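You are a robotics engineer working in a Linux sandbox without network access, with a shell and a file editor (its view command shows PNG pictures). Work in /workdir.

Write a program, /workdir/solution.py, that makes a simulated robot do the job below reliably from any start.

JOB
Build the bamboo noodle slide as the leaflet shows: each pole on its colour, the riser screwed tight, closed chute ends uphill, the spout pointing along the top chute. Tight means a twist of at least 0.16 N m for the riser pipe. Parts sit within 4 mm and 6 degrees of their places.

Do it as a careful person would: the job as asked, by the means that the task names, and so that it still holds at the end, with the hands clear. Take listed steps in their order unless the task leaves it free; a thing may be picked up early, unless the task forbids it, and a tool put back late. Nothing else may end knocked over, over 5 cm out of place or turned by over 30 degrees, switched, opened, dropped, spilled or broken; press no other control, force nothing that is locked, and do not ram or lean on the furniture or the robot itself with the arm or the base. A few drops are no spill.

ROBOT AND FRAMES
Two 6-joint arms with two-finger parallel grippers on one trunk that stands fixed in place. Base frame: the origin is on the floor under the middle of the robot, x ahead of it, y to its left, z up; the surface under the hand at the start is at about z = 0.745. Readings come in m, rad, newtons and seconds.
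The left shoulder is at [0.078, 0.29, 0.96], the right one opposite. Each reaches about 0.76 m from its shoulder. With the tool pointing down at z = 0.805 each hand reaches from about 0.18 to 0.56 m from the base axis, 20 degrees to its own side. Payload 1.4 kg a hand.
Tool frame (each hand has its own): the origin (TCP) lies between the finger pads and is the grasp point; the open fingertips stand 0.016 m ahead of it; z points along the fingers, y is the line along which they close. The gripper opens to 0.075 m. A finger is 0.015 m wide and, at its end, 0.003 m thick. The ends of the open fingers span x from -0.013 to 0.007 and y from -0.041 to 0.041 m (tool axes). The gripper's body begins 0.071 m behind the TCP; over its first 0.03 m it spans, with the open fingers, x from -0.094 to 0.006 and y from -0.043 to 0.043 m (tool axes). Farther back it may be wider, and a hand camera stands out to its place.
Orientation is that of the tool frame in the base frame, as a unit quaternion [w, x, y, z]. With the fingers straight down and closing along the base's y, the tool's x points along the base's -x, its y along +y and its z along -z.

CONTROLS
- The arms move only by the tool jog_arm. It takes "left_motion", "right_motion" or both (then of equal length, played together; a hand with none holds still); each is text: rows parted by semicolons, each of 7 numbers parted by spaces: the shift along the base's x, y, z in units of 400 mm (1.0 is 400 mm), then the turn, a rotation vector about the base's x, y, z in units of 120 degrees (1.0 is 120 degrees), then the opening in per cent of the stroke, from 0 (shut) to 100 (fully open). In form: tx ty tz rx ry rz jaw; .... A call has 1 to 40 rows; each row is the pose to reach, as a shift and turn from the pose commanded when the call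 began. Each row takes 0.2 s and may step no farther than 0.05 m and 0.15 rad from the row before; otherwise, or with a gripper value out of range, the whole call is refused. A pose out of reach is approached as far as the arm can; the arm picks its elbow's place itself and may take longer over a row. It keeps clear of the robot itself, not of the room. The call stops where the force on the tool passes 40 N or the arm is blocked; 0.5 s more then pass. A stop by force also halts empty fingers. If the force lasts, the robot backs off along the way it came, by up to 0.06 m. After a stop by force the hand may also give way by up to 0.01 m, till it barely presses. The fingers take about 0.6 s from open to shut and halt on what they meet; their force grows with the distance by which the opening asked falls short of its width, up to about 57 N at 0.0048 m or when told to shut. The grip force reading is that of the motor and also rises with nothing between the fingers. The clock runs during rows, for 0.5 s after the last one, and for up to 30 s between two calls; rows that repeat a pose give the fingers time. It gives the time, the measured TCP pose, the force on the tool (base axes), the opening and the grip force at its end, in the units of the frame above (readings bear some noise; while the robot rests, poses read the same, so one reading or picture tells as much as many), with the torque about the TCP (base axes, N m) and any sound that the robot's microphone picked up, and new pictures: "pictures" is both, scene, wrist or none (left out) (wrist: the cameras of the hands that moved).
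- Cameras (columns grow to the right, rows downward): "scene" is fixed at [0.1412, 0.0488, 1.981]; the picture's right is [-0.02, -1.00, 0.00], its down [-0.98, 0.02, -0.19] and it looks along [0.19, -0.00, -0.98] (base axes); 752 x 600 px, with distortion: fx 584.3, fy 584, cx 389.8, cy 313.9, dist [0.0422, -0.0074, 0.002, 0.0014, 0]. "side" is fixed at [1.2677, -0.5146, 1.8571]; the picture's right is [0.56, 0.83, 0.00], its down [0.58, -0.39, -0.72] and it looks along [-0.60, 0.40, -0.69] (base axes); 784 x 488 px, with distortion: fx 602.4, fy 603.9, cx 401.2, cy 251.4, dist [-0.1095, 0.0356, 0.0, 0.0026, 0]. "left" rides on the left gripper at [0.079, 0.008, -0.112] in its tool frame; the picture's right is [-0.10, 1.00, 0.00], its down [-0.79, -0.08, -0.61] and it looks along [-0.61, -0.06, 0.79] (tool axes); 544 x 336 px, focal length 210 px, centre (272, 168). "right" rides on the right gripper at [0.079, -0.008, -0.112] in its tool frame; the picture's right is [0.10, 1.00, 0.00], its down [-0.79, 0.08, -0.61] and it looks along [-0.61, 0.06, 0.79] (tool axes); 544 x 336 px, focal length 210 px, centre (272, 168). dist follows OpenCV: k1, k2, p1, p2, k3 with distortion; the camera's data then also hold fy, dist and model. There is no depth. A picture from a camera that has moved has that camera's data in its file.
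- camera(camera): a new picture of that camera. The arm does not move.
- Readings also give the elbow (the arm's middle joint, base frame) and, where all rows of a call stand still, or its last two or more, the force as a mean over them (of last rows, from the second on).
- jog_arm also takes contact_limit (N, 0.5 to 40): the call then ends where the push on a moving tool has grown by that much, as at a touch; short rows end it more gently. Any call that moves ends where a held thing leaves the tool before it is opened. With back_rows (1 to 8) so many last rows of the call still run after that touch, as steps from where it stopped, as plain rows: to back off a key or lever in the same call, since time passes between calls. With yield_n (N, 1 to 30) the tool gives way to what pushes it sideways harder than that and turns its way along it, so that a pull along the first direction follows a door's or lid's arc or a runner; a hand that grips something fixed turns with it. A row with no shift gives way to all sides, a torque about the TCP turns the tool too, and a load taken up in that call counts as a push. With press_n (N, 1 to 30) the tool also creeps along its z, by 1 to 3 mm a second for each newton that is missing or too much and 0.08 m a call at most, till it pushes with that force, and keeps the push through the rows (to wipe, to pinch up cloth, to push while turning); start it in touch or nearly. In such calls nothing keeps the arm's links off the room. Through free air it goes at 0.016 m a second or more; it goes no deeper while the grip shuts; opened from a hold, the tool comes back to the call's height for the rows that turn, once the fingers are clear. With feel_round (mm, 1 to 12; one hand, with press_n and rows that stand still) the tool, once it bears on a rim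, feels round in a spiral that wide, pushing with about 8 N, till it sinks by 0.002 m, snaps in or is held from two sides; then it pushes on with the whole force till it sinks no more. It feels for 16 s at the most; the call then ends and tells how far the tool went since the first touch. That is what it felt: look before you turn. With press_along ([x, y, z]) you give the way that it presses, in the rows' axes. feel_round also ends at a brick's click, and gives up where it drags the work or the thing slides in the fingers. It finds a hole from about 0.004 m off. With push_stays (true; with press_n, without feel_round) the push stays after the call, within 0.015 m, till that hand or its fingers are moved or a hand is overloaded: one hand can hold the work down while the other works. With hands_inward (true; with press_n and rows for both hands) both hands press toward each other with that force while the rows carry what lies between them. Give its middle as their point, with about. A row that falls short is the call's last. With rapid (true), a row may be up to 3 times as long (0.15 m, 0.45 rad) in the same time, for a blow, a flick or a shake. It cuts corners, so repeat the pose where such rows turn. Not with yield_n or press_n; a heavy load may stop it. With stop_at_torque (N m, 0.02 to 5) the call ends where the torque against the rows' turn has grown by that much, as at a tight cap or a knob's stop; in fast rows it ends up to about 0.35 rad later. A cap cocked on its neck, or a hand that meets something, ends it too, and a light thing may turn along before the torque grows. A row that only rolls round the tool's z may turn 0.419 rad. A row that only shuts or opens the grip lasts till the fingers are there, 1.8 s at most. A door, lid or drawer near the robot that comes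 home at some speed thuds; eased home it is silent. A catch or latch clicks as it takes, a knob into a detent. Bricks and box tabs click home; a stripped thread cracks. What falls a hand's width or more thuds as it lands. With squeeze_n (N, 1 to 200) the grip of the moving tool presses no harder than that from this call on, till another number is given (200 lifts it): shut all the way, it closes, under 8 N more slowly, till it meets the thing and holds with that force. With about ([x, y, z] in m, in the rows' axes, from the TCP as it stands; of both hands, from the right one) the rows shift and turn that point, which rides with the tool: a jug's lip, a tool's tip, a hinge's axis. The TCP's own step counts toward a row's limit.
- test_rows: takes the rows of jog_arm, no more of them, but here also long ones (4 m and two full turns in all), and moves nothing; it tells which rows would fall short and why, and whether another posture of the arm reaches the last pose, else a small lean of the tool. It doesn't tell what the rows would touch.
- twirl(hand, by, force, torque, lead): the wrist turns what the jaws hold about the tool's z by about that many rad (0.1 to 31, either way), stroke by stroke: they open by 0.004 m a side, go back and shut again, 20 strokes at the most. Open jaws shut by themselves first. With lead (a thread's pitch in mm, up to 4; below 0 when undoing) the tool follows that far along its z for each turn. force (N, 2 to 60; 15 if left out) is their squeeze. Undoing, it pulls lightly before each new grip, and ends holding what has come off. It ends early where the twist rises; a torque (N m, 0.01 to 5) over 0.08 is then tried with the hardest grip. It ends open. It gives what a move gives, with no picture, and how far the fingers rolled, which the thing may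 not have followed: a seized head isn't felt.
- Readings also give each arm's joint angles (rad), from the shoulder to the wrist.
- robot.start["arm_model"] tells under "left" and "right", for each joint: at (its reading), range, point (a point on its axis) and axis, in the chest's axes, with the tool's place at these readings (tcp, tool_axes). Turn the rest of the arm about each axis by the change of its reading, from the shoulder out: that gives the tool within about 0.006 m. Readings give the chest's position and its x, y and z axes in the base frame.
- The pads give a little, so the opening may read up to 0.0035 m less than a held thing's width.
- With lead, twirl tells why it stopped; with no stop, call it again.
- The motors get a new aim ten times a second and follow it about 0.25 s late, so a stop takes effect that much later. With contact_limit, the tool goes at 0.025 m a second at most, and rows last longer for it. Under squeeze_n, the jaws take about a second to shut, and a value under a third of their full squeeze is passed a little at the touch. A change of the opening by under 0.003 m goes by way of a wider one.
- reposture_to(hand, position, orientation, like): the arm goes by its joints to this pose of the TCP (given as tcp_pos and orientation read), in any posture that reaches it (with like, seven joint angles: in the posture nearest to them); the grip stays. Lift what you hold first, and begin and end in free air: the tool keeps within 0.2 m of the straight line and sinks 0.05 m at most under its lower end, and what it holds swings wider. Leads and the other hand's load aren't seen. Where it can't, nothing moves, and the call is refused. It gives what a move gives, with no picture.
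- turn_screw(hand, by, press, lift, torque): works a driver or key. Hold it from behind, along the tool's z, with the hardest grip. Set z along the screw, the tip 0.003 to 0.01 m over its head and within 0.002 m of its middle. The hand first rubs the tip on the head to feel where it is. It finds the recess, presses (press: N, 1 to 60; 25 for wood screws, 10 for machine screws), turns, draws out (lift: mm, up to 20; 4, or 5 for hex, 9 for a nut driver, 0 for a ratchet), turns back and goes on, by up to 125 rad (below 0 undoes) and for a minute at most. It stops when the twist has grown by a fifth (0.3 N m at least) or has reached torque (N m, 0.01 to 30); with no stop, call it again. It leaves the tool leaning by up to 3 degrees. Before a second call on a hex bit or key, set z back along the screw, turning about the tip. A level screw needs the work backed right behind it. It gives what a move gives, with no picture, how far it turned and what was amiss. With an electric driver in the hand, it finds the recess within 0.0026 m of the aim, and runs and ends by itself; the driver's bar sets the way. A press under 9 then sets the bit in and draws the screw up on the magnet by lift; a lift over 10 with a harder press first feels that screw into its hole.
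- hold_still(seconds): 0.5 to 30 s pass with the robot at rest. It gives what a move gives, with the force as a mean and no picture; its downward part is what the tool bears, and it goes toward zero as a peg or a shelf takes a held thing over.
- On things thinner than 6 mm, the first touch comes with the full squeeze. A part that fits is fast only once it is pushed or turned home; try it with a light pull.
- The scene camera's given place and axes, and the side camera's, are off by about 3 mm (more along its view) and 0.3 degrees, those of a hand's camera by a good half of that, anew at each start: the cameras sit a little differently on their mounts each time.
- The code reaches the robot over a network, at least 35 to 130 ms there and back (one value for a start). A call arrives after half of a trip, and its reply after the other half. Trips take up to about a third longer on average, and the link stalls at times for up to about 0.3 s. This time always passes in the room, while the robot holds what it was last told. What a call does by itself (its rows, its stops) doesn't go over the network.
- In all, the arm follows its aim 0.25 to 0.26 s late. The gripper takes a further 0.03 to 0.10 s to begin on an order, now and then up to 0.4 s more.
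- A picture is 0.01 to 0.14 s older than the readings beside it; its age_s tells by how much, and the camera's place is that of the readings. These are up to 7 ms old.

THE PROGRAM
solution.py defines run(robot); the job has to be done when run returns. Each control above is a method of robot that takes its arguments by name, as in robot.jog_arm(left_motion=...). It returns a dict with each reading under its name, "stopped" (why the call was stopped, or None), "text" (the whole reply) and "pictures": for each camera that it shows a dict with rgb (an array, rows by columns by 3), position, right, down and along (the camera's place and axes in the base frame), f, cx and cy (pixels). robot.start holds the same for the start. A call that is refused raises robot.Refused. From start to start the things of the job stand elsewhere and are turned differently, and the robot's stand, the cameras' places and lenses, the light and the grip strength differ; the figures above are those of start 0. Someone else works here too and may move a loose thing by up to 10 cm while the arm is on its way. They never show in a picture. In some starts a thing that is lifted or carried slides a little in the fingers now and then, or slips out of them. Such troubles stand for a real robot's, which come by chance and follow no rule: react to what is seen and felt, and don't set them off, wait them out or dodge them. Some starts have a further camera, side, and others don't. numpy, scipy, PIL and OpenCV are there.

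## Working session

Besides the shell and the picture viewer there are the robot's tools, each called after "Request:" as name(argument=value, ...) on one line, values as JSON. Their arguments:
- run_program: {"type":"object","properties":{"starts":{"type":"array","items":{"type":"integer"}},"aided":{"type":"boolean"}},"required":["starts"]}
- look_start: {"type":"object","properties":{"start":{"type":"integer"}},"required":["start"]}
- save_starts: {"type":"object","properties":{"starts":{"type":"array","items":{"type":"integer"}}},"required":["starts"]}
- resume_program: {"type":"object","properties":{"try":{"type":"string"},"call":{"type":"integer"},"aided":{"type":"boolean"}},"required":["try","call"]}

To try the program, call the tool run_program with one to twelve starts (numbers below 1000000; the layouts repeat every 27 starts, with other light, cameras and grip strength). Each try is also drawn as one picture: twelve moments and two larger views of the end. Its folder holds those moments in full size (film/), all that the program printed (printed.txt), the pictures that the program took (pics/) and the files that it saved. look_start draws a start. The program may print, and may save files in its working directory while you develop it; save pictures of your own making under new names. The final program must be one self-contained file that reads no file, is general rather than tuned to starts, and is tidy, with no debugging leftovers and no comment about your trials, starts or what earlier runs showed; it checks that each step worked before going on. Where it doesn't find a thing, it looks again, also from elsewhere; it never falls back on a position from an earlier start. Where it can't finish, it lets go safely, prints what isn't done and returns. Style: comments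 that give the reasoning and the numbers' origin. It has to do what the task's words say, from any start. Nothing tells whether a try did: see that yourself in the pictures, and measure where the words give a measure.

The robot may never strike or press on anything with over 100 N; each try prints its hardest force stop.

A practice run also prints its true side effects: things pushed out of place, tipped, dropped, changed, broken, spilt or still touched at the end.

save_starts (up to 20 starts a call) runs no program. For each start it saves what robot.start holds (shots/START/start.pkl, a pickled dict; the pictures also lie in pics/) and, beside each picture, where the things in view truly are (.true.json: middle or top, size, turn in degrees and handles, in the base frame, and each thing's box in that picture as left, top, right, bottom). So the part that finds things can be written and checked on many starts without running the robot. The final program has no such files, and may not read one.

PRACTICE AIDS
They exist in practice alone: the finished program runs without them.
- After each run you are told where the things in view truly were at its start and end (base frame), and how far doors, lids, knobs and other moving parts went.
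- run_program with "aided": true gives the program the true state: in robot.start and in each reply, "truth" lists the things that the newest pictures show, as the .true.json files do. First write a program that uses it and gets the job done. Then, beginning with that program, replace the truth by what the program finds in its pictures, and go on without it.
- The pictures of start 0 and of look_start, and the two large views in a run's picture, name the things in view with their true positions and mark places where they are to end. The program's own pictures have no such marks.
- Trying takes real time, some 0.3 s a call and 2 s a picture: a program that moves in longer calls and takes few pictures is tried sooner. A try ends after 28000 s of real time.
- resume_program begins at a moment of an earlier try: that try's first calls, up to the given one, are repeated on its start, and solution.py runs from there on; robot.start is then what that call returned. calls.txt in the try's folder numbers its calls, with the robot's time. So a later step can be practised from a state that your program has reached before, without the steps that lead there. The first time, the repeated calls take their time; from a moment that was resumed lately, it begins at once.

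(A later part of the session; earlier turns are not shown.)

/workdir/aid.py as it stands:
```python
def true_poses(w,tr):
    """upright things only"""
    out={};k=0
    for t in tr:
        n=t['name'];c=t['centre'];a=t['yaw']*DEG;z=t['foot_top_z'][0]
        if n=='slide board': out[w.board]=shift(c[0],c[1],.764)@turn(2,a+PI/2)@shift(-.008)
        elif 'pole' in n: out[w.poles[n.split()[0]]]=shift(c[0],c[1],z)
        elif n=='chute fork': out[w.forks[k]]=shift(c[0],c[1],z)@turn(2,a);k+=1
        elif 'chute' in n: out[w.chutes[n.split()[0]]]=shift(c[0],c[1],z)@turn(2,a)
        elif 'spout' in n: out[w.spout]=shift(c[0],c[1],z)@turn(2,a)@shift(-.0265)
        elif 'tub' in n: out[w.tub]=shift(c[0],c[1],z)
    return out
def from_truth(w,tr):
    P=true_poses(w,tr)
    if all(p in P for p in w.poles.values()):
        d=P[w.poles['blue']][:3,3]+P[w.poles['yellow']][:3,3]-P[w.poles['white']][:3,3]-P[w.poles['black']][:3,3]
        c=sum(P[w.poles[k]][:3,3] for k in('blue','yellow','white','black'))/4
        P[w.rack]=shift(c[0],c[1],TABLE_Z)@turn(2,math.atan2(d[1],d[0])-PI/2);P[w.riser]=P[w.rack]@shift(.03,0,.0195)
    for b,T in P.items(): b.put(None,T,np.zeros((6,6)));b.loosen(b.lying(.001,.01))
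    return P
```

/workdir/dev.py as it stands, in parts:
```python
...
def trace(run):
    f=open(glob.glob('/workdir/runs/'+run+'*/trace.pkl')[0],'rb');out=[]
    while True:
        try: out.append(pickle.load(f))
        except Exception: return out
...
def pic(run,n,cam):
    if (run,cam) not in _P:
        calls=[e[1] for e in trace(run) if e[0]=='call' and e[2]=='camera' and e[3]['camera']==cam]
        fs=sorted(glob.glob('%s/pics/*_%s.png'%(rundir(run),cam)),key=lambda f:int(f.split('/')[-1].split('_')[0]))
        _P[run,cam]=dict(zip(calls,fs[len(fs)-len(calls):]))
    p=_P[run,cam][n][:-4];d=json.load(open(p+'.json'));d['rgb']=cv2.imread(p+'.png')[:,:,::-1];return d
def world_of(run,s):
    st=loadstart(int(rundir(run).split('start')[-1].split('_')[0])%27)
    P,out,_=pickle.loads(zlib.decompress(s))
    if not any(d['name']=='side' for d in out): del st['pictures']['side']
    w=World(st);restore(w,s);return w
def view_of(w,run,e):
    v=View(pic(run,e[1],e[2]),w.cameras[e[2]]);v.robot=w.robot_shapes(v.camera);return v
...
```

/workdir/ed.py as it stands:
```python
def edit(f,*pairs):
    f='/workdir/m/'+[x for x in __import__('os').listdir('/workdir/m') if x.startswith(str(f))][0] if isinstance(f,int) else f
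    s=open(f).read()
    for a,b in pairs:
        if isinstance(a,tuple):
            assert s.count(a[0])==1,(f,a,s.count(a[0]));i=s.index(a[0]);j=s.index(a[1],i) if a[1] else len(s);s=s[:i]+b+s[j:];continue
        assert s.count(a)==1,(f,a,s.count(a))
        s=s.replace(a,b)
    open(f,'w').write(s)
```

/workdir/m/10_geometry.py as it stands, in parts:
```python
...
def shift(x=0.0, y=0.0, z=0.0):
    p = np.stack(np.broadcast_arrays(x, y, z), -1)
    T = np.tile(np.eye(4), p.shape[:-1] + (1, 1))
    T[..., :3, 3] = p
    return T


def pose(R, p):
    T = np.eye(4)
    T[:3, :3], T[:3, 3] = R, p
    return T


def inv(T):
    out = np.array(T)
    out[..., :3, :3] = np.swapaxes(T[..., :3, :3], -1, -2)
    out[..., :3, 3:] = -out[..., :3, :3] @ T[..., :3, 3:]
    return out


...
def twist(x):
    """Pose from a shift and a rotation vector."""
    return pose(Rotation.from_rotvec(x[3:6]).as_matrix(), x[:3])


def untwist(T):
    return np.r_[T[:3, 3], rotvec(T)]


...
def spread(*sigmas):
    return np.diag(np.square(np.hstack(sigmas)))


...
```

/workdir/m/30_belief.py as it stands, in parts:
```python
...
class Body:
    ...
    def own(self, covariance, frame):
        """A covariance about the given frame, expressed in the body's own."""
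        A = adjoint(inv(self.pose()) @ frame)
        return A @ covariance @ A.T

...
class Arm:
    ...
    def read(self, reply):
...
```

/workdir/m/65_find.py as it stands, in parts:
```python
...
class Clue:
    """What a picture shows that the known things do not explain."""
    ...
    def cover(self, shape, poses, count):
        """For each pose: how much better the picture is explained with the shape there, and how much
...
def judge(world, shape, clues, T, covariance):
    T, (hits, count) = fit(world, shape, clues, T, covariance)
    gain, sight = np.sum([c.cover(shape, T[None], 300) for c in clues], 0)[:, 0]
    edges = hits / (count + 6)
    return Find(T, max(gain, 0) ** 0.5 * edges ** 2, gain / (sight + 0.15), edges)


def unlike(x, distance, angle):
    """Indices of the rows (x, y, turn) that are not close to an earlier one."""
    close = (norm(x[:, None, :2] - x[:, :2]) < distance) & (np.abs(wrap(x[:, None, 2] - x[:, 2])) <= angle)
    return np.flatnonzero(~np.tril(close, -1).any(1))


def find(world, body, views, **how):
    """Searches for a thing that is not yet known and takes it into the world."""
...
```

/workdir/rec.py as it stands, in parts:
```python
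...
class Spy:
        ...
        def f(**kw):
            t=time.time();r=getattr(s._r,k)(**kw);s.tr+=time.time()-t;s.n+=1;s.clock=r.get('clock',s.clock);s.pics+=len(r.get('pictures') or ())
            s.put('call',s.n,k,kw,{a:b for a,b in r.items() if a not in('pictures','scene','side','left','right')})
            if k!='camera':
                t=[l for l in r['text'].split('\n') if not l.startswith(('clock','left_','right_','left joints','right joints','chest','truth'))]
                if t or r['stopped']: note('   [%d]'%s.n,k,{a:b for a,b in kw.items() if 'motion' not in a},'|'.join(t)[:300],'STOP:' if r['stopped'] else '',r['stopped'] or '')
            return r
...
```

```bash
cd /workdir; tail -32 runs/014_start0/log.txt | cut -c1-200; echo; grep -E "RESULT|TROUBLE|refit|relocate|examine|hunt|real|Error|PLAN|STOP" runs/014_start3/log.txt | cut -c1-170; tail -8 runs/014_start3/log.txt
```

```text
[60 107s] RESULT riser site [-0.1725 -0.8003  6.9623] [-0.1819 -0.0983 -0.0002] [188.1203 240.    ] True
[60 107s] sweep left 0.1737 59.9999 [ 80. -70.]
Traceback (most recent call last):
  File "solution.py", line 2196, in run
    rig.build()
    ~~~~~~~~~^^
  File "solution.py", line 2110, in build
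    if not self.advance():
           ~~~~~~~~~~~~^^
  File "solution.py", line 2102, in advance
    self.screw(move.site)
    ~~~~~~~~~~^^^^^^^^^^^
  File "solution.py", line 1936, in screw
    swing(yaws[:len(yaws) // 2 + 1])
    ~~~~~^^^^^^^^^^^^^^^^^^^^^^^^^^^
  File "solution.py", line 1929, in swing
    return self.jog(arm, paced(arm, arm.solve(tools)[0], 0.05), **options)
           ~~~~~~~~^^^^^^^^^^^^^^^^^^^^^^^^^^^^^^^^^^^^^^^^^^^^^^^^^^^^^^^
  File "solution.py", line 1645, in jog
    self.reply = self.robot.jog_arm(**{arm.name + "_motion": text}, **options)
                 ~~~~~~~~~~~~~~~~~~^^^^^^^^^^^^^^^^^^^^^^^^^^^^^^^^^^^^^^^^^^^
  File "solution.py", line 2158, in f
    t=time.time();r=getattr(s._r,k)(**kw);s.tr+=time.time()-t;s.n+=1;s.clock=r.get('clock',s.clock);s.pics+=len(r.get('pictures') or ())
                    ~~~~~~~~~~~~~~~^^^^^^
Refused: row 1 steps farther than a row can; nothing moved

[65 122s] real 100 s, robot calls 83 s, 30 pics

[31 58s] PLAN yellow pole left direct 0.23 [-0.0034  0.      0.1828] [ 0.9659  0.     -0.2588] 0.03
[65 115s] RESULT yellow pole site [ 0.6495 -0.8412 -0.0718] [-0.2577 -0.9201 -0.0021] [305.703 426.   ] True
[69 128s] PLAN black pole right direct 0.11 [-0.0035  0.      0.1644] [ 0.7071  0.     -0.7071] 0.03
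[103 172s] RESULT black pole site [ 0.572  -0.3324  0.1289] [-0.3864 -0.4077 -0.0014] [205.4082 240.    ] True
[107 186s] PLAN blue pole right direct 0.05 [-0.0035  0.      0.1187] [ 0.7071  0.     -0.7071] 0.03
[139 232s] RESULT blue pole site [0.1796 0.0481 0.1476] [-0.2585 -0.1072 -0.0002] [301.8446 341.    ] True
[144 245s] PLAN white pole right direct 0.05 [-0.0035  0.      0.1077] [ 0.7071  0.     -0.7071] 0.03
[176 290s] RESULT white pole site [0.339  0.293  0.3941] [-0.0547 -0.048  -0.    ] [303.8358 365.    ] True
[180 302s] PLAN red pole right direct 0.15 [-0.0035  0.      0.0617] [ 0.7071  0.     -0.7071] 0.03
[214 348s] RESULT red pole site [-0.1374  0.27    0.7071] [-0.1819  0.0166  0.    ] [219.8397 267.    ] True
[219 360s] PLAN fork left direct 1.85 [-0.     -0.0077  0.0205] [ 0.      0.6088 -0.7934] 0.022
[251 406s] RESULT fork site [-0.3942 -0.073   0.4335] [0.1384 0.1706 0.029 ] [136.5981 173.    ] True
[256 418s] PLAN fork right direct 2.10 [-0.     -0.0352  0.0304] [ 0.      0.7071 -0.7071] 0.022
[259 425s] refit fork 3.6822 81.0 (0.0, -0.4353, 0.2189) [ 0.02   -0.0442  0.0003  0.0064  0.0032 -0.288 ]
[261 425s] relocate fork [ 0.4219 -0.1826] [ 0.3854 -0.2615  0.7451]
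[261 425s] TROUBLE the fork is not where it was
[265 433s] PLAN fork right direct 2.84 [-0.     -0.0352  0.0304] [ 0.      0.7071 -0.7071] 0.022
[296 474s] RESULT fork site [-0.8313  0.7524  0.2744] [0.986  0.4205 0.0089] [108.5336 148.    ] True
[300 487s] PLAN fork right direct 2.23 [-0.0048  0.      0.0281] [ 0.2588  0.     -0.9659] 0.068
[332 530s] RESULT fork site [-0.3434 -0.1445  0.2602] [ 0.0325  0.3786 -0.0306] [190.0854 214.    ] True
[337 543s] PLAN fork right direct 2.71 [-0.     -0.0352  0.0304] [ 0.      0.7071 -0.7071] 0.022
[371 592s] RESULT fork site [ 0.4375 -0.2324  0.5248] [-0.4434  0.0549  0.319 ] [121.6758 163.    ] True
[379 606s] PLAN fork right direct 3.45 [-0.0061  0.      0.0404] [ 0.3827  0.     -0.9239] 0.068
[411 651s] RESULT fork site [0.2679 0.0805 0.274 ] [-0.2277 -0.3526 -0.0346] [152.5304 176.    ] True
[417 666s] PLAN tub left direct 0.40 [-0.0057 -0.063   0.0419] [ 0.5    0.    -0.866] 0.006
[452 722s] RESULT tub site [0.9988 0.0741 0.584 ] [ 0.0966 -0.0054  0.    ] [456.1084 589.    ] True
[457 737s] PLAN strainer left direct 0.02 [-0.002   0.0617  0.033 ] [ 0.  0. -1.] 0.0114
[467 751s] refit strainer 57.1313 177.0 (0.3583, 0.5635, 0.6827) [ 0.0007  0.0039 -0.0131  0.1548  0.0392 -0.0014]
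[489 783s] RESULT strainer site [-0.4043 -0.9728 -1.0392] [ 0.0839  0.1544 -0.0001] [239.6254 307.    ] True
[494 797s] PLAN medium chute left direct 0.18 [ 0.002 -0.     0.024] [-0.  0. -1.] 0.052
[529 844s] RESULT medium chute site [ 1.1368 -0.1386  0.2777] [-0.395   0.4915  0.1094] [413.7001 506.    ] True
[534 858s] PLAN short chute left direct 0.91 [-0.0118 -0.      0.0233] [-0.2588  0.     -0.9659] 0.052
[566 900s] RESULT short chute site [ 2.2693 -0.7053  0.9434] [-0.1229 -0.2469 -0.0289] [305.3758 384.    ] True
[570 913s] PLAN long chute left direct 1.76 [0.0292 0.     0.0243] [ 0.5   -0.    -0.866] 0.052
[604 958s] RESULT long chute site [ 0.8455 -1.0723  0.8433] [ 0.1143  0.1454 -0.0784] [347.5008 392.    ] True
[608 970s] PLAN spout right [ 0.3996 -0.2187  0.745 ] 3.40 [-0.0006  0.      0.0243] [-0.2588  0.     -0.9659] 0.032
[625 995s] RESULT spout station [-2.395   2.6203 -0.7984] [ 0.7371  0.6957 -0.9559] [ 77.8304 121.    ] True
[628 999s] PLAN spout right direct 2.03 [ 0.0043 -0.0025  0.0211] [-0.6124  0.3536 -0.7071] 0.032
[645 1026s] RESULT spout station [-2.7243  4.1768  0.3027] [ 0.0087 -0.5969 -0.1567] [ 91.4631 109.    ] True
[648 1031s] PLAN spout right direct 2.02 [ 0.0043 -0.0025  0.0211] [-0.6124  0.3536 -0.7071] 0.032
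[665 1061s] RESULT spout station [ 1.4045 -0.8923  0.4369] [ 0.3108  0.11   -0.4953] [ 98.101 124.   ] True
[668 1068s] PLAN spout right direct 2.01 [ 0.0043 -0.0025  0.0211] [-0.6124  0.3536 -0.7071] 0.032
[687 1097s] RESULT spout station [-0.1962 -1.6955  0.372 ] [-0.2721 -0.7466 -1.2556] [114.6771 141.    ] True
[690 1102s] PLAN spout right direct 2.01 [ 0.0043 -0.0025  0.0211] [-0.6124  0.3536 -0.7071] 0.032
[703 1125s] refit spout 59.4962 121.0 (0.3186, 0.5035, 0.6525) [ 0.0011 -0.0009  0.0009  0.008   0.0446 -0.0616]
[709 1134s] RESULT spout station [-0.1304  4.5322  0.7738] [-0.0828 -0.7297 -2.2068] [ 90.1062 108.    ] True
[713 1140s] PLAN spout right direct 2.02 [ 0.0043 -0.0025  0.0211] [-0.6124  0.3536 -0.7071] 0.032
[725 1158s] refit spout 63.5974 123.0 (0.1500, 0.2789, 0.5193) [-0.001  -0.0002 -0.0001 -0.0122  0.0063 -0.0429]
[733 1171s] RESULT spout station [ 2.4223 -0.1587  0.8302] [-0.2741 -0.9082 -6.0725] [ 96.8331 121.    ] True
[737 1177s] real 1037 s, robot calls 957 s, 306 pics
[725 1158s] load spout [-0.0025 -0.0001 -0.0005  0.0007 -0.0253 -0.0034] [ 63.5974 123.    ] 0.0304
[725 1158s] refit spout 63.5974 123.0 (0.1500, 0.2789, 0.5193) [-0.001  -0.0002 -0.0001 -0.0122  0.0063 -0.0429]
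[725 1158s] then [ 0.2842 -0.1645  0.745 ] 3.48
[727 1160s] load spout [-0.0027  0.0004 -0.0001  0.023  -0.0213  0.0357] [ 67.9839 117.    ] 0.0304
[733 1171s] RESULT spout station [ 2.4223 -0.1587  0.8302] [-0.2741 -0.9082 -6.0725] [ 96.8331 121.    ] True
[737 1177s] inspect []
[737 1177s] MARK cycle
[737 1177s] real 1037 s, robot calls 957 s, 306 pics
```

View /workdir/runs/014_start3/film.png

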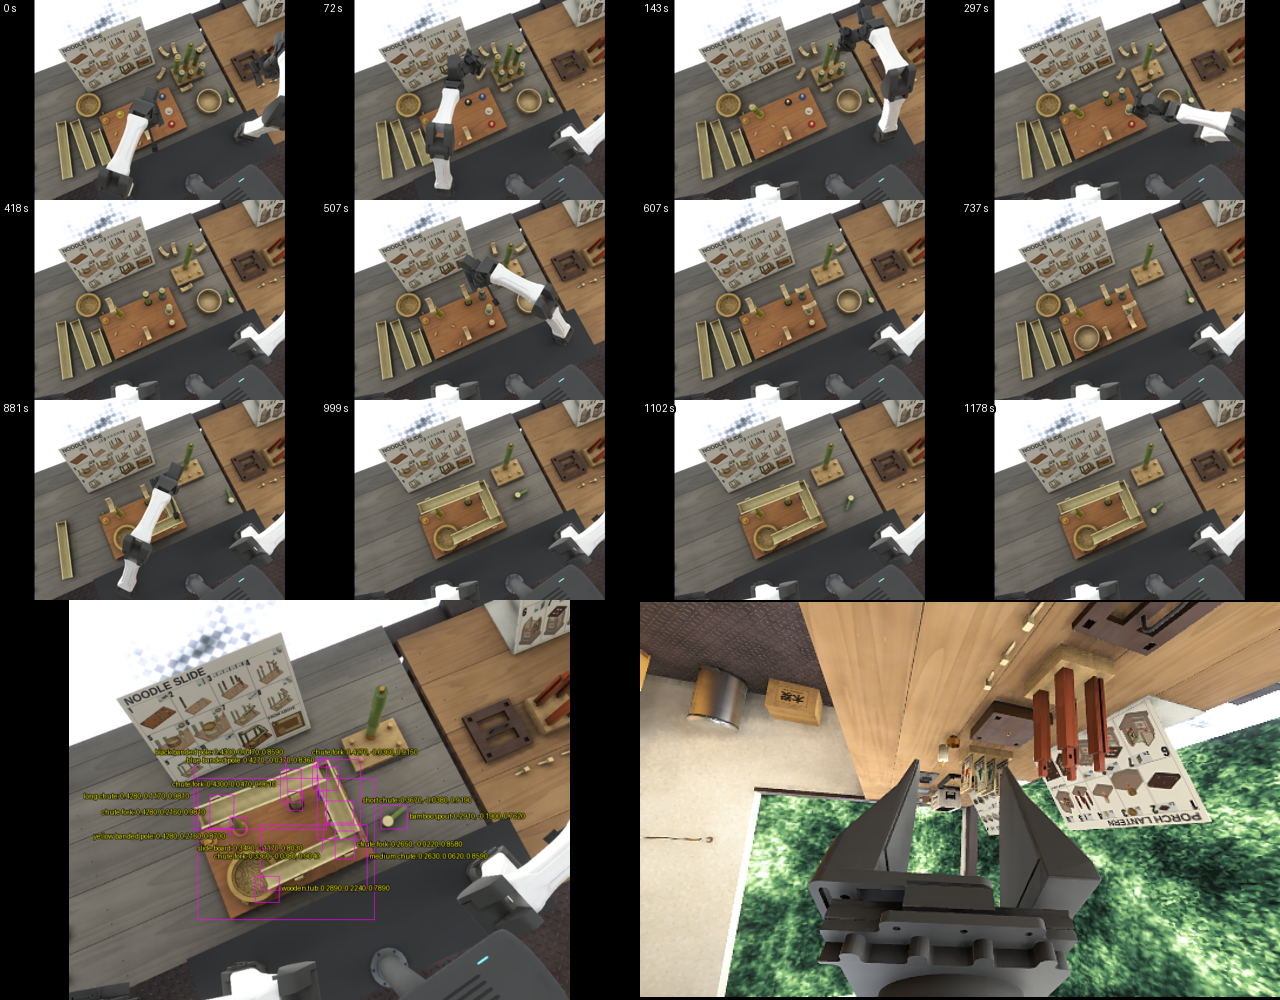

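```bash
cd /workdir; grep -n -A14 "PLAN red" runs/014_start1/log.txt | cut -c1-170; echo; grep -B7 -A3 -E "TROUBLE the (black|strai)" runs/014_start4/log.txt | cut -c1-170;  grep -E "RESULT|PLAN" runs/014_start4/log.txt | tail -12| cut -c1-150; tail -14 runs/014_start4/log.txt | cut -c1-170; cat ov.py
```

```text
92:[198 313s] PLAN red pole right [0.2636 0.181  0.7641] 2.04 [-0.0035  0.      0.0617] [ 0.7071  0.     -0.7071] 0.03
93-[200 319s] pregrasp red pole [127.4314 137.    ] [-0.0001 -0.0001  0.0001  0.0012 -0.0013 -0.    ]
94-[204 324s] at [-0.0006 -0.0002 -0.0005 -0.0019  0.0041  0.0005] [-1.6  0.3  1.3]
95-[205 325s] shut 0.0287 0.03 [-0.21  0.13  0.8 ]
96-[207 328s] load red pole [ 0.0023  0.      0.0001  0.0081  0.0069 -0.0082] [ 85.1237 151.    ] 0.0287
97-[207 328s] then [ 0.3412 -0.1969  0.745 ] 1.73
98-[209 332s] load red pole [ 0.0022 -0.      0.0006  0.01    0.0069 -0.0101] [121.5937 150.    ] 0.0287
99-[215 342s] RESULT red pole station [-0.035  0.36   0.303] [ 0.0918 -0.0582  0.    ] [124.9625 147.    ] True
100-[218 347s] inspect []
101-[218 347s] MARK cycle
102:[218 347s] PLAN red pole right direct 0.54 [-0.0027  0.      0.0634] [ 0.2588  0.     -0.9659] 0.03
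103-[221 354s] pregrasp red pole [103.4362 130.    ] [-0.0002  0.0003  0.0001  0.0033  0.003   0.    ]
104-[225 358s] at [ 0.0004 -0.0002  0.0012  0.0001 -0.0046  0.0019] [-4.2 -0.8  0.3]
105-[226 360s] shut 0.028 0.03 [ 0.82 -0.45  0.83]
106-[228 362s] load red pole [ 0.0002  0.0001 -0.002   0.0048  0.0021 -0.0013] [108.3752 141.    ] 0.028
107-[228 362s] then direct 0.35
108-[232 369s] load red pole [ 0.      0.0001 -0.0016  0.0038  0.0097 -0.001 ] [ 93.4065 137.    ] 0.028
109-[233 370s] watch 0 [] 0.0011
110-[234 370s] load red pole [-0.      0.0001 -0.0016  0.0037  0.0121 -0.001 ] [ 71.5676 112.    ] 0.028
111-[237 373s]  step [-0.0819  1.2614 31.1046]
112-[238 374s]  step [-0.4294 -0.6156 27.0174]
113-[238 374s] hover [-0.0255  0.3595] [0.7773 0.6171 0.5907]
114-[239 376s]  first [-0.3905 -0.0518 13.8998] [ 0.4 -0.3  1.3]
115-[241 378s] load red pole [ 0.      0.0001 -0.0015  0.0036  0.0089 -0.0009] [ 9.2332 27.    ] 0.028
116-[241 378s] refit red pole 9.2332 27.0 (0.0, -0.1032, 0.2952) [ 0.01    0.0014 -0.0065  0.0166  0.0242 -0.001 ]

[67 124s] MARK cycle
[67 124s] PLAN black pole right direct 0.18 [-0.0035  0.      0.1644] [ 0.7071  0.     -0.7071] 0.03
[69 129s] pregrasp black pole [141.5961 168.    ] [-0.0003 -0.0008 -0.0001  0.0003  0.0007 -0.    ]
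[73 134s] at [-0.0005 -0.0001  0.001  -0.0008 -0.0007 -0.0039] [-0.5 -0.8  0.3]
[74 136s] shut 0.0281 0.03 [ 1.59 -1.1   1.15]
[76 139s] load black pole [-0.0013  0.     -0.0022  0.     -0.0015  0.    ] [ 39.6123 146.    ] 0.0281
[76 139s] refit black pole 39.6123 146.0 (0.1011, 0.2794, 0.4533) [-0.0046 -0.0022  0.0062 -0.0117  0.0931  0.0158]
[76 139s] TROUBLE the black pole is not seen in the hand
[76 139s] then direct 0.00
[80 147s] load black pole [-0.0013  0.     -0.0022  0.     -0.0015  0.    ] [ 44.1077 167.    ] 0.0281
[80 147s] refit black pole 44.1076 167.0 (0.4888, 0.4537, 0.7128) [ 0.0025 -0.002  -0.0156 -0.0098 -0.0062 -0.0192]
--
[453 735s] MARK cycle
[453 735s] PLAN strainer left direct 0.07 [-0.002   0.0617  0.033 ] [ 0.  0. -1.] 0.0114
[455 741s] pregrasp strainer [145.6903 171.    ] [-0.0004  0.     -0.0001  0.0005  0.0014 -0.    ]
[459 746s] at [-0.0006  0.0002  0.001  -0.0024  0.0007 -0.0026] [0.  0.3 0.9]
[460 747s] shut 0.0106 0.0114 [-2.48  0.53  2.49]
[462 749s] load strainer [ 0.0017 -0.     -0.0007 -0.0395 -0.042  -0.0003] [ 61.4748 184.    ] 0.0089
[462 749s] refit strainer 61.4747 184.0 (0.1443, 0.5419, 0.4342) [-0.0002  0.0015 -0.0117  0.0949  0.0534  0.04  ]
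[462 749s] TROUBLE the strainer is not seen in the hand
[462 749s] then direct 0.06
[466 756s] load strainer [ 0.0016  0.0001 -0.0005 -0.0411 -0.0374 -0.0004] [104.3225 255.    ] 0.0089
[466 756s] refit strainer 104.3225 255.0 (0.2775, 0.3972, 0.5521) [ 0.0009  0.0044 -0.0086  0.142   0.0011 -0.0261]
[485 785s] RESULT strainer site [ 0.4487  0.0546 -0.7849] [-0.0986 -0.0233 -0.    ] [257.8292 306.    ] True
[490 798s] PLAN medium chute left [0.5196 0.2794 0.745 ] 1.68 [-0.002  0.     0.024] [ 0.  0. -1.] 0.052
[507 825s] RESULT medium chute station [ 1.0227 -0.8772 -2.0201] [ 0.0849  0.1663 -0.0588] [157.8097 181.    ] True
[510 831s] PLAN medium chute left direct 0.20 [ 0.002 -0.     0.024] [-0.  0. -1.] 0.052
[542 879s] RESULT medium chute site [-1.9962 -1.682   0.7701] [0.0216 0.3802 0.048 ] [190.4552 252.    ] True
[547 894s] PLAN short chute left [0.4646 0.294  0.745 ] 2.32 [ 0.002 -0.     0.024] [-0.  0. -1.] 0.052
[565 921s] RESULT short chute station [-4.0015 -1.355  -1.1866] [ 0.1804 -0.1302 -0.0758] [154.44 176.  ] True
[568 926s] PLAN short chute left direct 0.76 [-0.0101 -0.      0.0211] [-0.7071  0.     -0.7071] 0.052
[601 974s] RESULT short chute site [0.9799 0.925  0.5132] [-0.0941  0.0634 -0.013 ] [200.7642 249.    ] True
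[605 987s] PLAN long chute left [0.4838 0.3533 0.745 ] 2.21 [-0.013 -0.     0.024] [-0.  0. -1.] 0.052
[623 1014s] RESULT long chute station [ 0.232   2.0223 -2.1737] [-0.1592 -0.0805 -0.0861] [209.7611 219.    ] True
[626 1020s] PLAN long chute left direct 0.50 [-0.0199  0.      0.0211] [ 0.7071  0.     -0.7071] 0.052
[617 1006s] load long chute [ 0.0009 -0.     -0.0003  0.0166  0.0032 -0.0022] [118.2504 122.    ] 0.0508
[623 1014s] RESULT long chute station [ 0.232   2.0223 -2.1737] [-0.1592 -0.0805 -0.0861] [209.7611 219.    ] True
[626 1020s] inspect []
[626 1020s] MARK cycle
[626 1020s] PLAN long chute left direct 0.50 [-0.0199  0.      0.0211] [ 0.7071  0.     -0.7071] 0.052
[629 1026s] pregrasp long chute [114.0632 117.    ] [-0.0002 -0.0002 -0.0001 -0.0029 -0.0014 -0.0002]
[633 1031s] at [-0.     -0.0007  0.0007  0.0009 -0.0071  0.0033] [ 0.  -1.2  0.8]
[634 1032s] shut 0.0512 0.052 [0.5  0.19 0.83]
[636 1034s] load long chute [ 0.0005 -0.0001 -0.0003  0.0042  0.0082 -0.0109] [27.4361 32.    ] 0.0512
[636 1034s] TROUBLE there is no place for the long chute
[636 1034s] TROUBLE there is no place for the long chute
[636 1034s] TROUBLE there is no place for the long chute
[636 1034s] TROUBLE there is no place for the long chute
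[636 1034s] real 936 s, robot calls 830 s, 271 pics
"""python3 ov.py run cols scale call... : overlays after the looks (call numbers, or a-b ranges; suffix :cam filter)"""
exec(open('dev.py').read())
run,cols,sc=sys.argv[1],int(sys.argv[2]),float(sys.argv[3]);L=[e for e in trace(run) if e[0]=='look'];ims=[]
for a in sys.argv[4:]:
    a,_,cam=a.partition(':');a,_,b=a.partition('-');b=b or a
    for e in L:
        if int(a)<=e[1]<=int(b) and (not cam or e[2] in cam.replace('w','left right')):
            w=world_of(run,e[4]);v=view_of(w,run,e);im=overlay(w,v,sc,'%d %s'%e[1:3])
            if e[2] in('left','right'): im=im[::-1,::-1].copy();cv2.putText(im,'%d %s'%e[1:3],(4,14),0,.5,(0,255,255),1)
            ims.append(im)
sheet(ims,cols)
```

```bash
cd /workdir; export OMP_NUM_THREADS=1; python3 ov.py 014_start4 3 1 76 79 80 462 465 636; cp v/m.png v/a.png;  python3 ov.py 014_start1 3 1 230 236 241; cp v/m.png v/b.png
```

```text
Traceback (most recent call last):
  File "/workdir/ov.py", line 8, in <module>
    w=world_of(run,e[4]);v=view_of(w,run,e);im=overlay(w,v,sc,'%d %s'%e[1:3])
                           ~~~~~~~^^^^^^^^^
  File "<string>", line 36, in view_of
  File "<string>", line 29, in pic
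KeyError: 80
```

```bash
cd /workdir; ls runs/014_start4/pics/*.png | wc -l; ls runs/014_start4/pics/*.png | xargs -n1 basename | tr '\n' ' ' | cut -c1-600; echo; ls runs/014_start4/pics/*.png | xargs -n1 basename | tail -5; ls runs/014_start4; du -sh runs; df -h /workdir | tail -1; head -5 runs/014_start4/calls.txt; cat runs/014_start4/pics/$(ls runs/014_start4/pics | grep json | tail -1) | head -c 600
```

```text
275
000_left.png 000_right.png 000_scene.png 000_side.png 004_scene.png 005_side.png 006_scene.png 007_side.png 008_scene.png 009_side.png 012_left.png 014_left.png 017_left.png 019_left.png 023_right.png 026_right.png 028_right.png 031_right.png 033_right.png 036_scene.png 037_side.png 040_right.png 042_right.png 051_right.png 053_right.png 054_scene.png 055_side.png 059_right.png 060_left.png 062_right.png 063_left.png 069_right.png 070_left.png 075_right.png 076_left.png 080_scene.png 081_side.png 083_right.png 086_right.png 092_right.png 095_right.png 096_scene.png 097_side.png 101_right.png 1

663_scene.png
664_side.png
667_left.png
669_left.png
674_left.png
calls.txt
film
film.png
log.txt
pics
printed.txt
solution.py
trace.pkl
1.4G	runs
/dev/vda        252G  3.0G   79G   4% /
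1 7.8 s jog_arm
2 12.2 s jog_arm
3 12.4 s camera
4 12.6 s camera
5 14.0 s camera
{"position": [0.5195, 0.3691, 0.8296], "right": [0.9994, -0.0118, 0.0315], "down": [-0.0328, -0.1381, 0.9899], "along": [-0.0073, -0.9904, -0.1384], "f": 209.9, "cx": 272.0, "cy": 168.0, "age_s": 0.031}
```

```bash
cd /workdir; export OMP_NUM_THREADS=1; sed -i 's/p=_P\[run,cam\]\[n\]\[:-4\]/p=_P[run,cam][max(k for k in _P[run,cam] if k<=n)][:-4]/' dev.py; python3 ov.py 014_start4 3 1 76 78-80:w 462 636; cp v/m.png v/a.png
```

```text
(no output)
```

View /workdir/v/a.png

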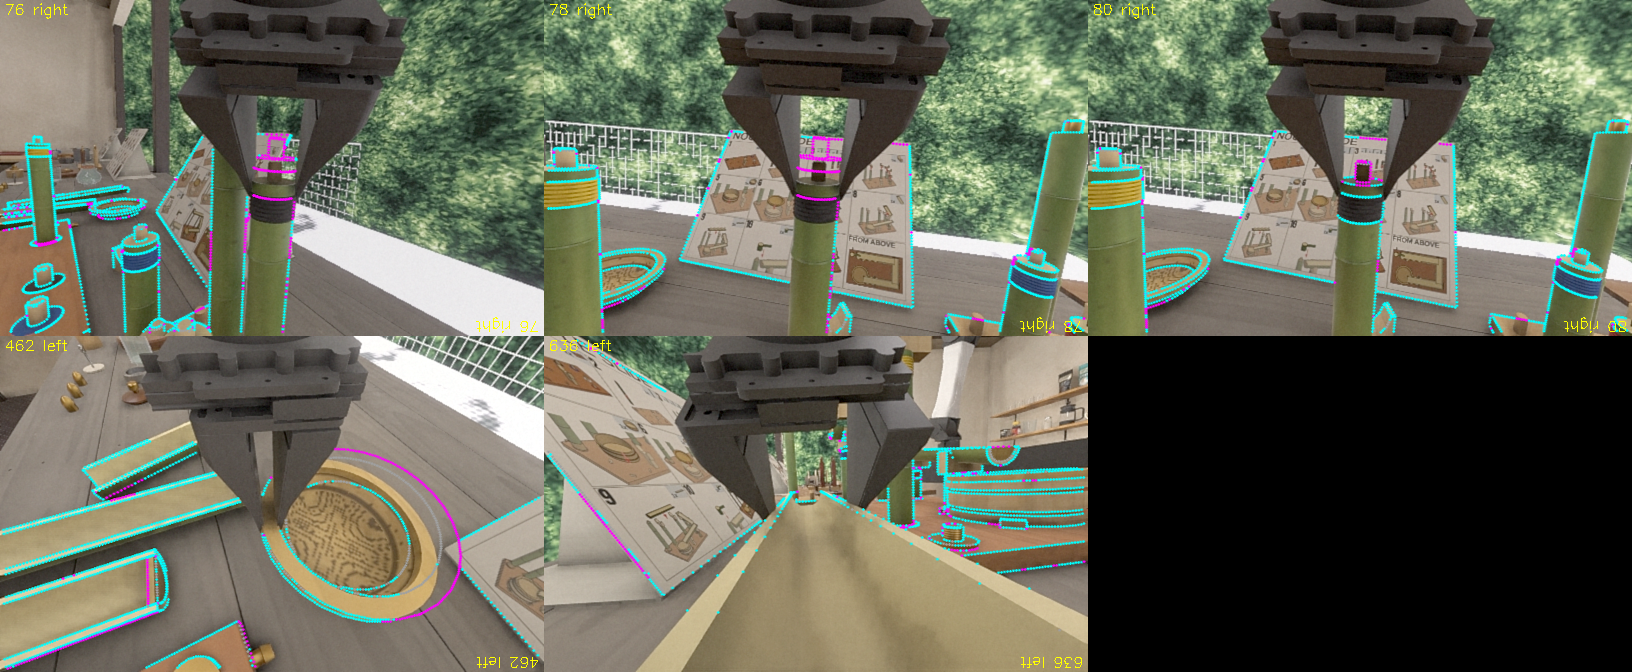

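```bash
cd /workdir; cat > t.py <<'E'
exec(open('ed.py').read())
edit(10,('''    """Pose from a shift and a rotation vector."""
    return pose(Rotation.from_rotvec(x[3:6]).as_matrix(), x[:3])
''','''    """Pose reached by a screw motion: a shift and a rotation vector, to second order in the shift."""
    v, w = x[..., :3], x[..., 3:]
    T = shift(*np.moveaxis(v + np.cross(w, v) / 2, -1, 0))
    T[..., :3, :3] = Rotation.from_rotvec(w).as_matrix()
    return T
'''))
edit(65,('''def unlike(x''','''def refit(world, body, views, slack):
    """The best pose within the covariance "slack" of the believed one."""
    shape, clues = body.kind.shape, [Clue(world, view, [body]) for view in views]
    poses = body.pose() @ twist(np.random.default_rng(0).multivariate_normal(np.zeros(6), slack, 500, method="eigh"))
    poses = poses[np.argsort(-sum(clue.cover(shape, poses, 200)[0] for clue in clues))[:5]]
    best = max((judge(world, shape, clues, T, slack / 9) for T in [body.pose(), *poses]), key=lambda find: find.merit)
    return max(best, judge(world, shape, clues, best.T, slack / 25), key=lambda find: find.merit)


def unlike(x'''))
E
python3 t.py; cat > t2.py <<'E'
exec(open('dev.py').read())
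for run,n in (('014_start4',76),('014_start4',78),('014_start4',462),('014_start3',467),('014_start3',725),('014_start1',207)):
    e=[e for e in trace(run) if e[0]=='look' and e[1]==n][0];w=world_of(run,e[4]);v=view_of(w,run,e);arm=[a for a in w.arms if a.load][0];p=arm.load
    t=time.time();f=refit(w,p,[v],p.own(spread(.009,.001,.009,.06,.15,.03),arm.pose()))
    print(n,p.name,np.array(f[1:]),untwist(inv(arm.pose())@f.T@arm.grip.T),time.time()-t)
E
export OMP_NUM_THREADS=1; python3 t2.py
```

```text
76 black pole [0.3543 0.4665 0.7565] [ 0.0089 -0.0004  0.0098  0.0163  0.0021 -0.0017] 0.2265009880065918
78 black pole [0.3136 0.4538 0.7128] [ 0.0087  0.0004  0.01    0.0499 -0.0183  0.031 ] 0.22287559509277344
462 strainer [0.653  0.5462 0.9291] [ 0.0003 -0.0011 -0.001  -0.2119 -0.002  -0.0067] 0.3208158016204834
467 strainer [0.6439 0.5351 0.9252] [-0.0024 -0.0016  0.0001 -0.2004 -0.0062  0.0204] 0.31145334243774414
725 spout [0.3284 0.4264 0.6913] [-0.0031  0.001   0.0003  0.1119 -0.0222  0.1202] 0.2255535125732422
207 red pole [0.1858 0.218  0.6141] [0.0009 0.0006 0.0032 0.0489 0.0364 0.0267] 0.21769452095031738
```

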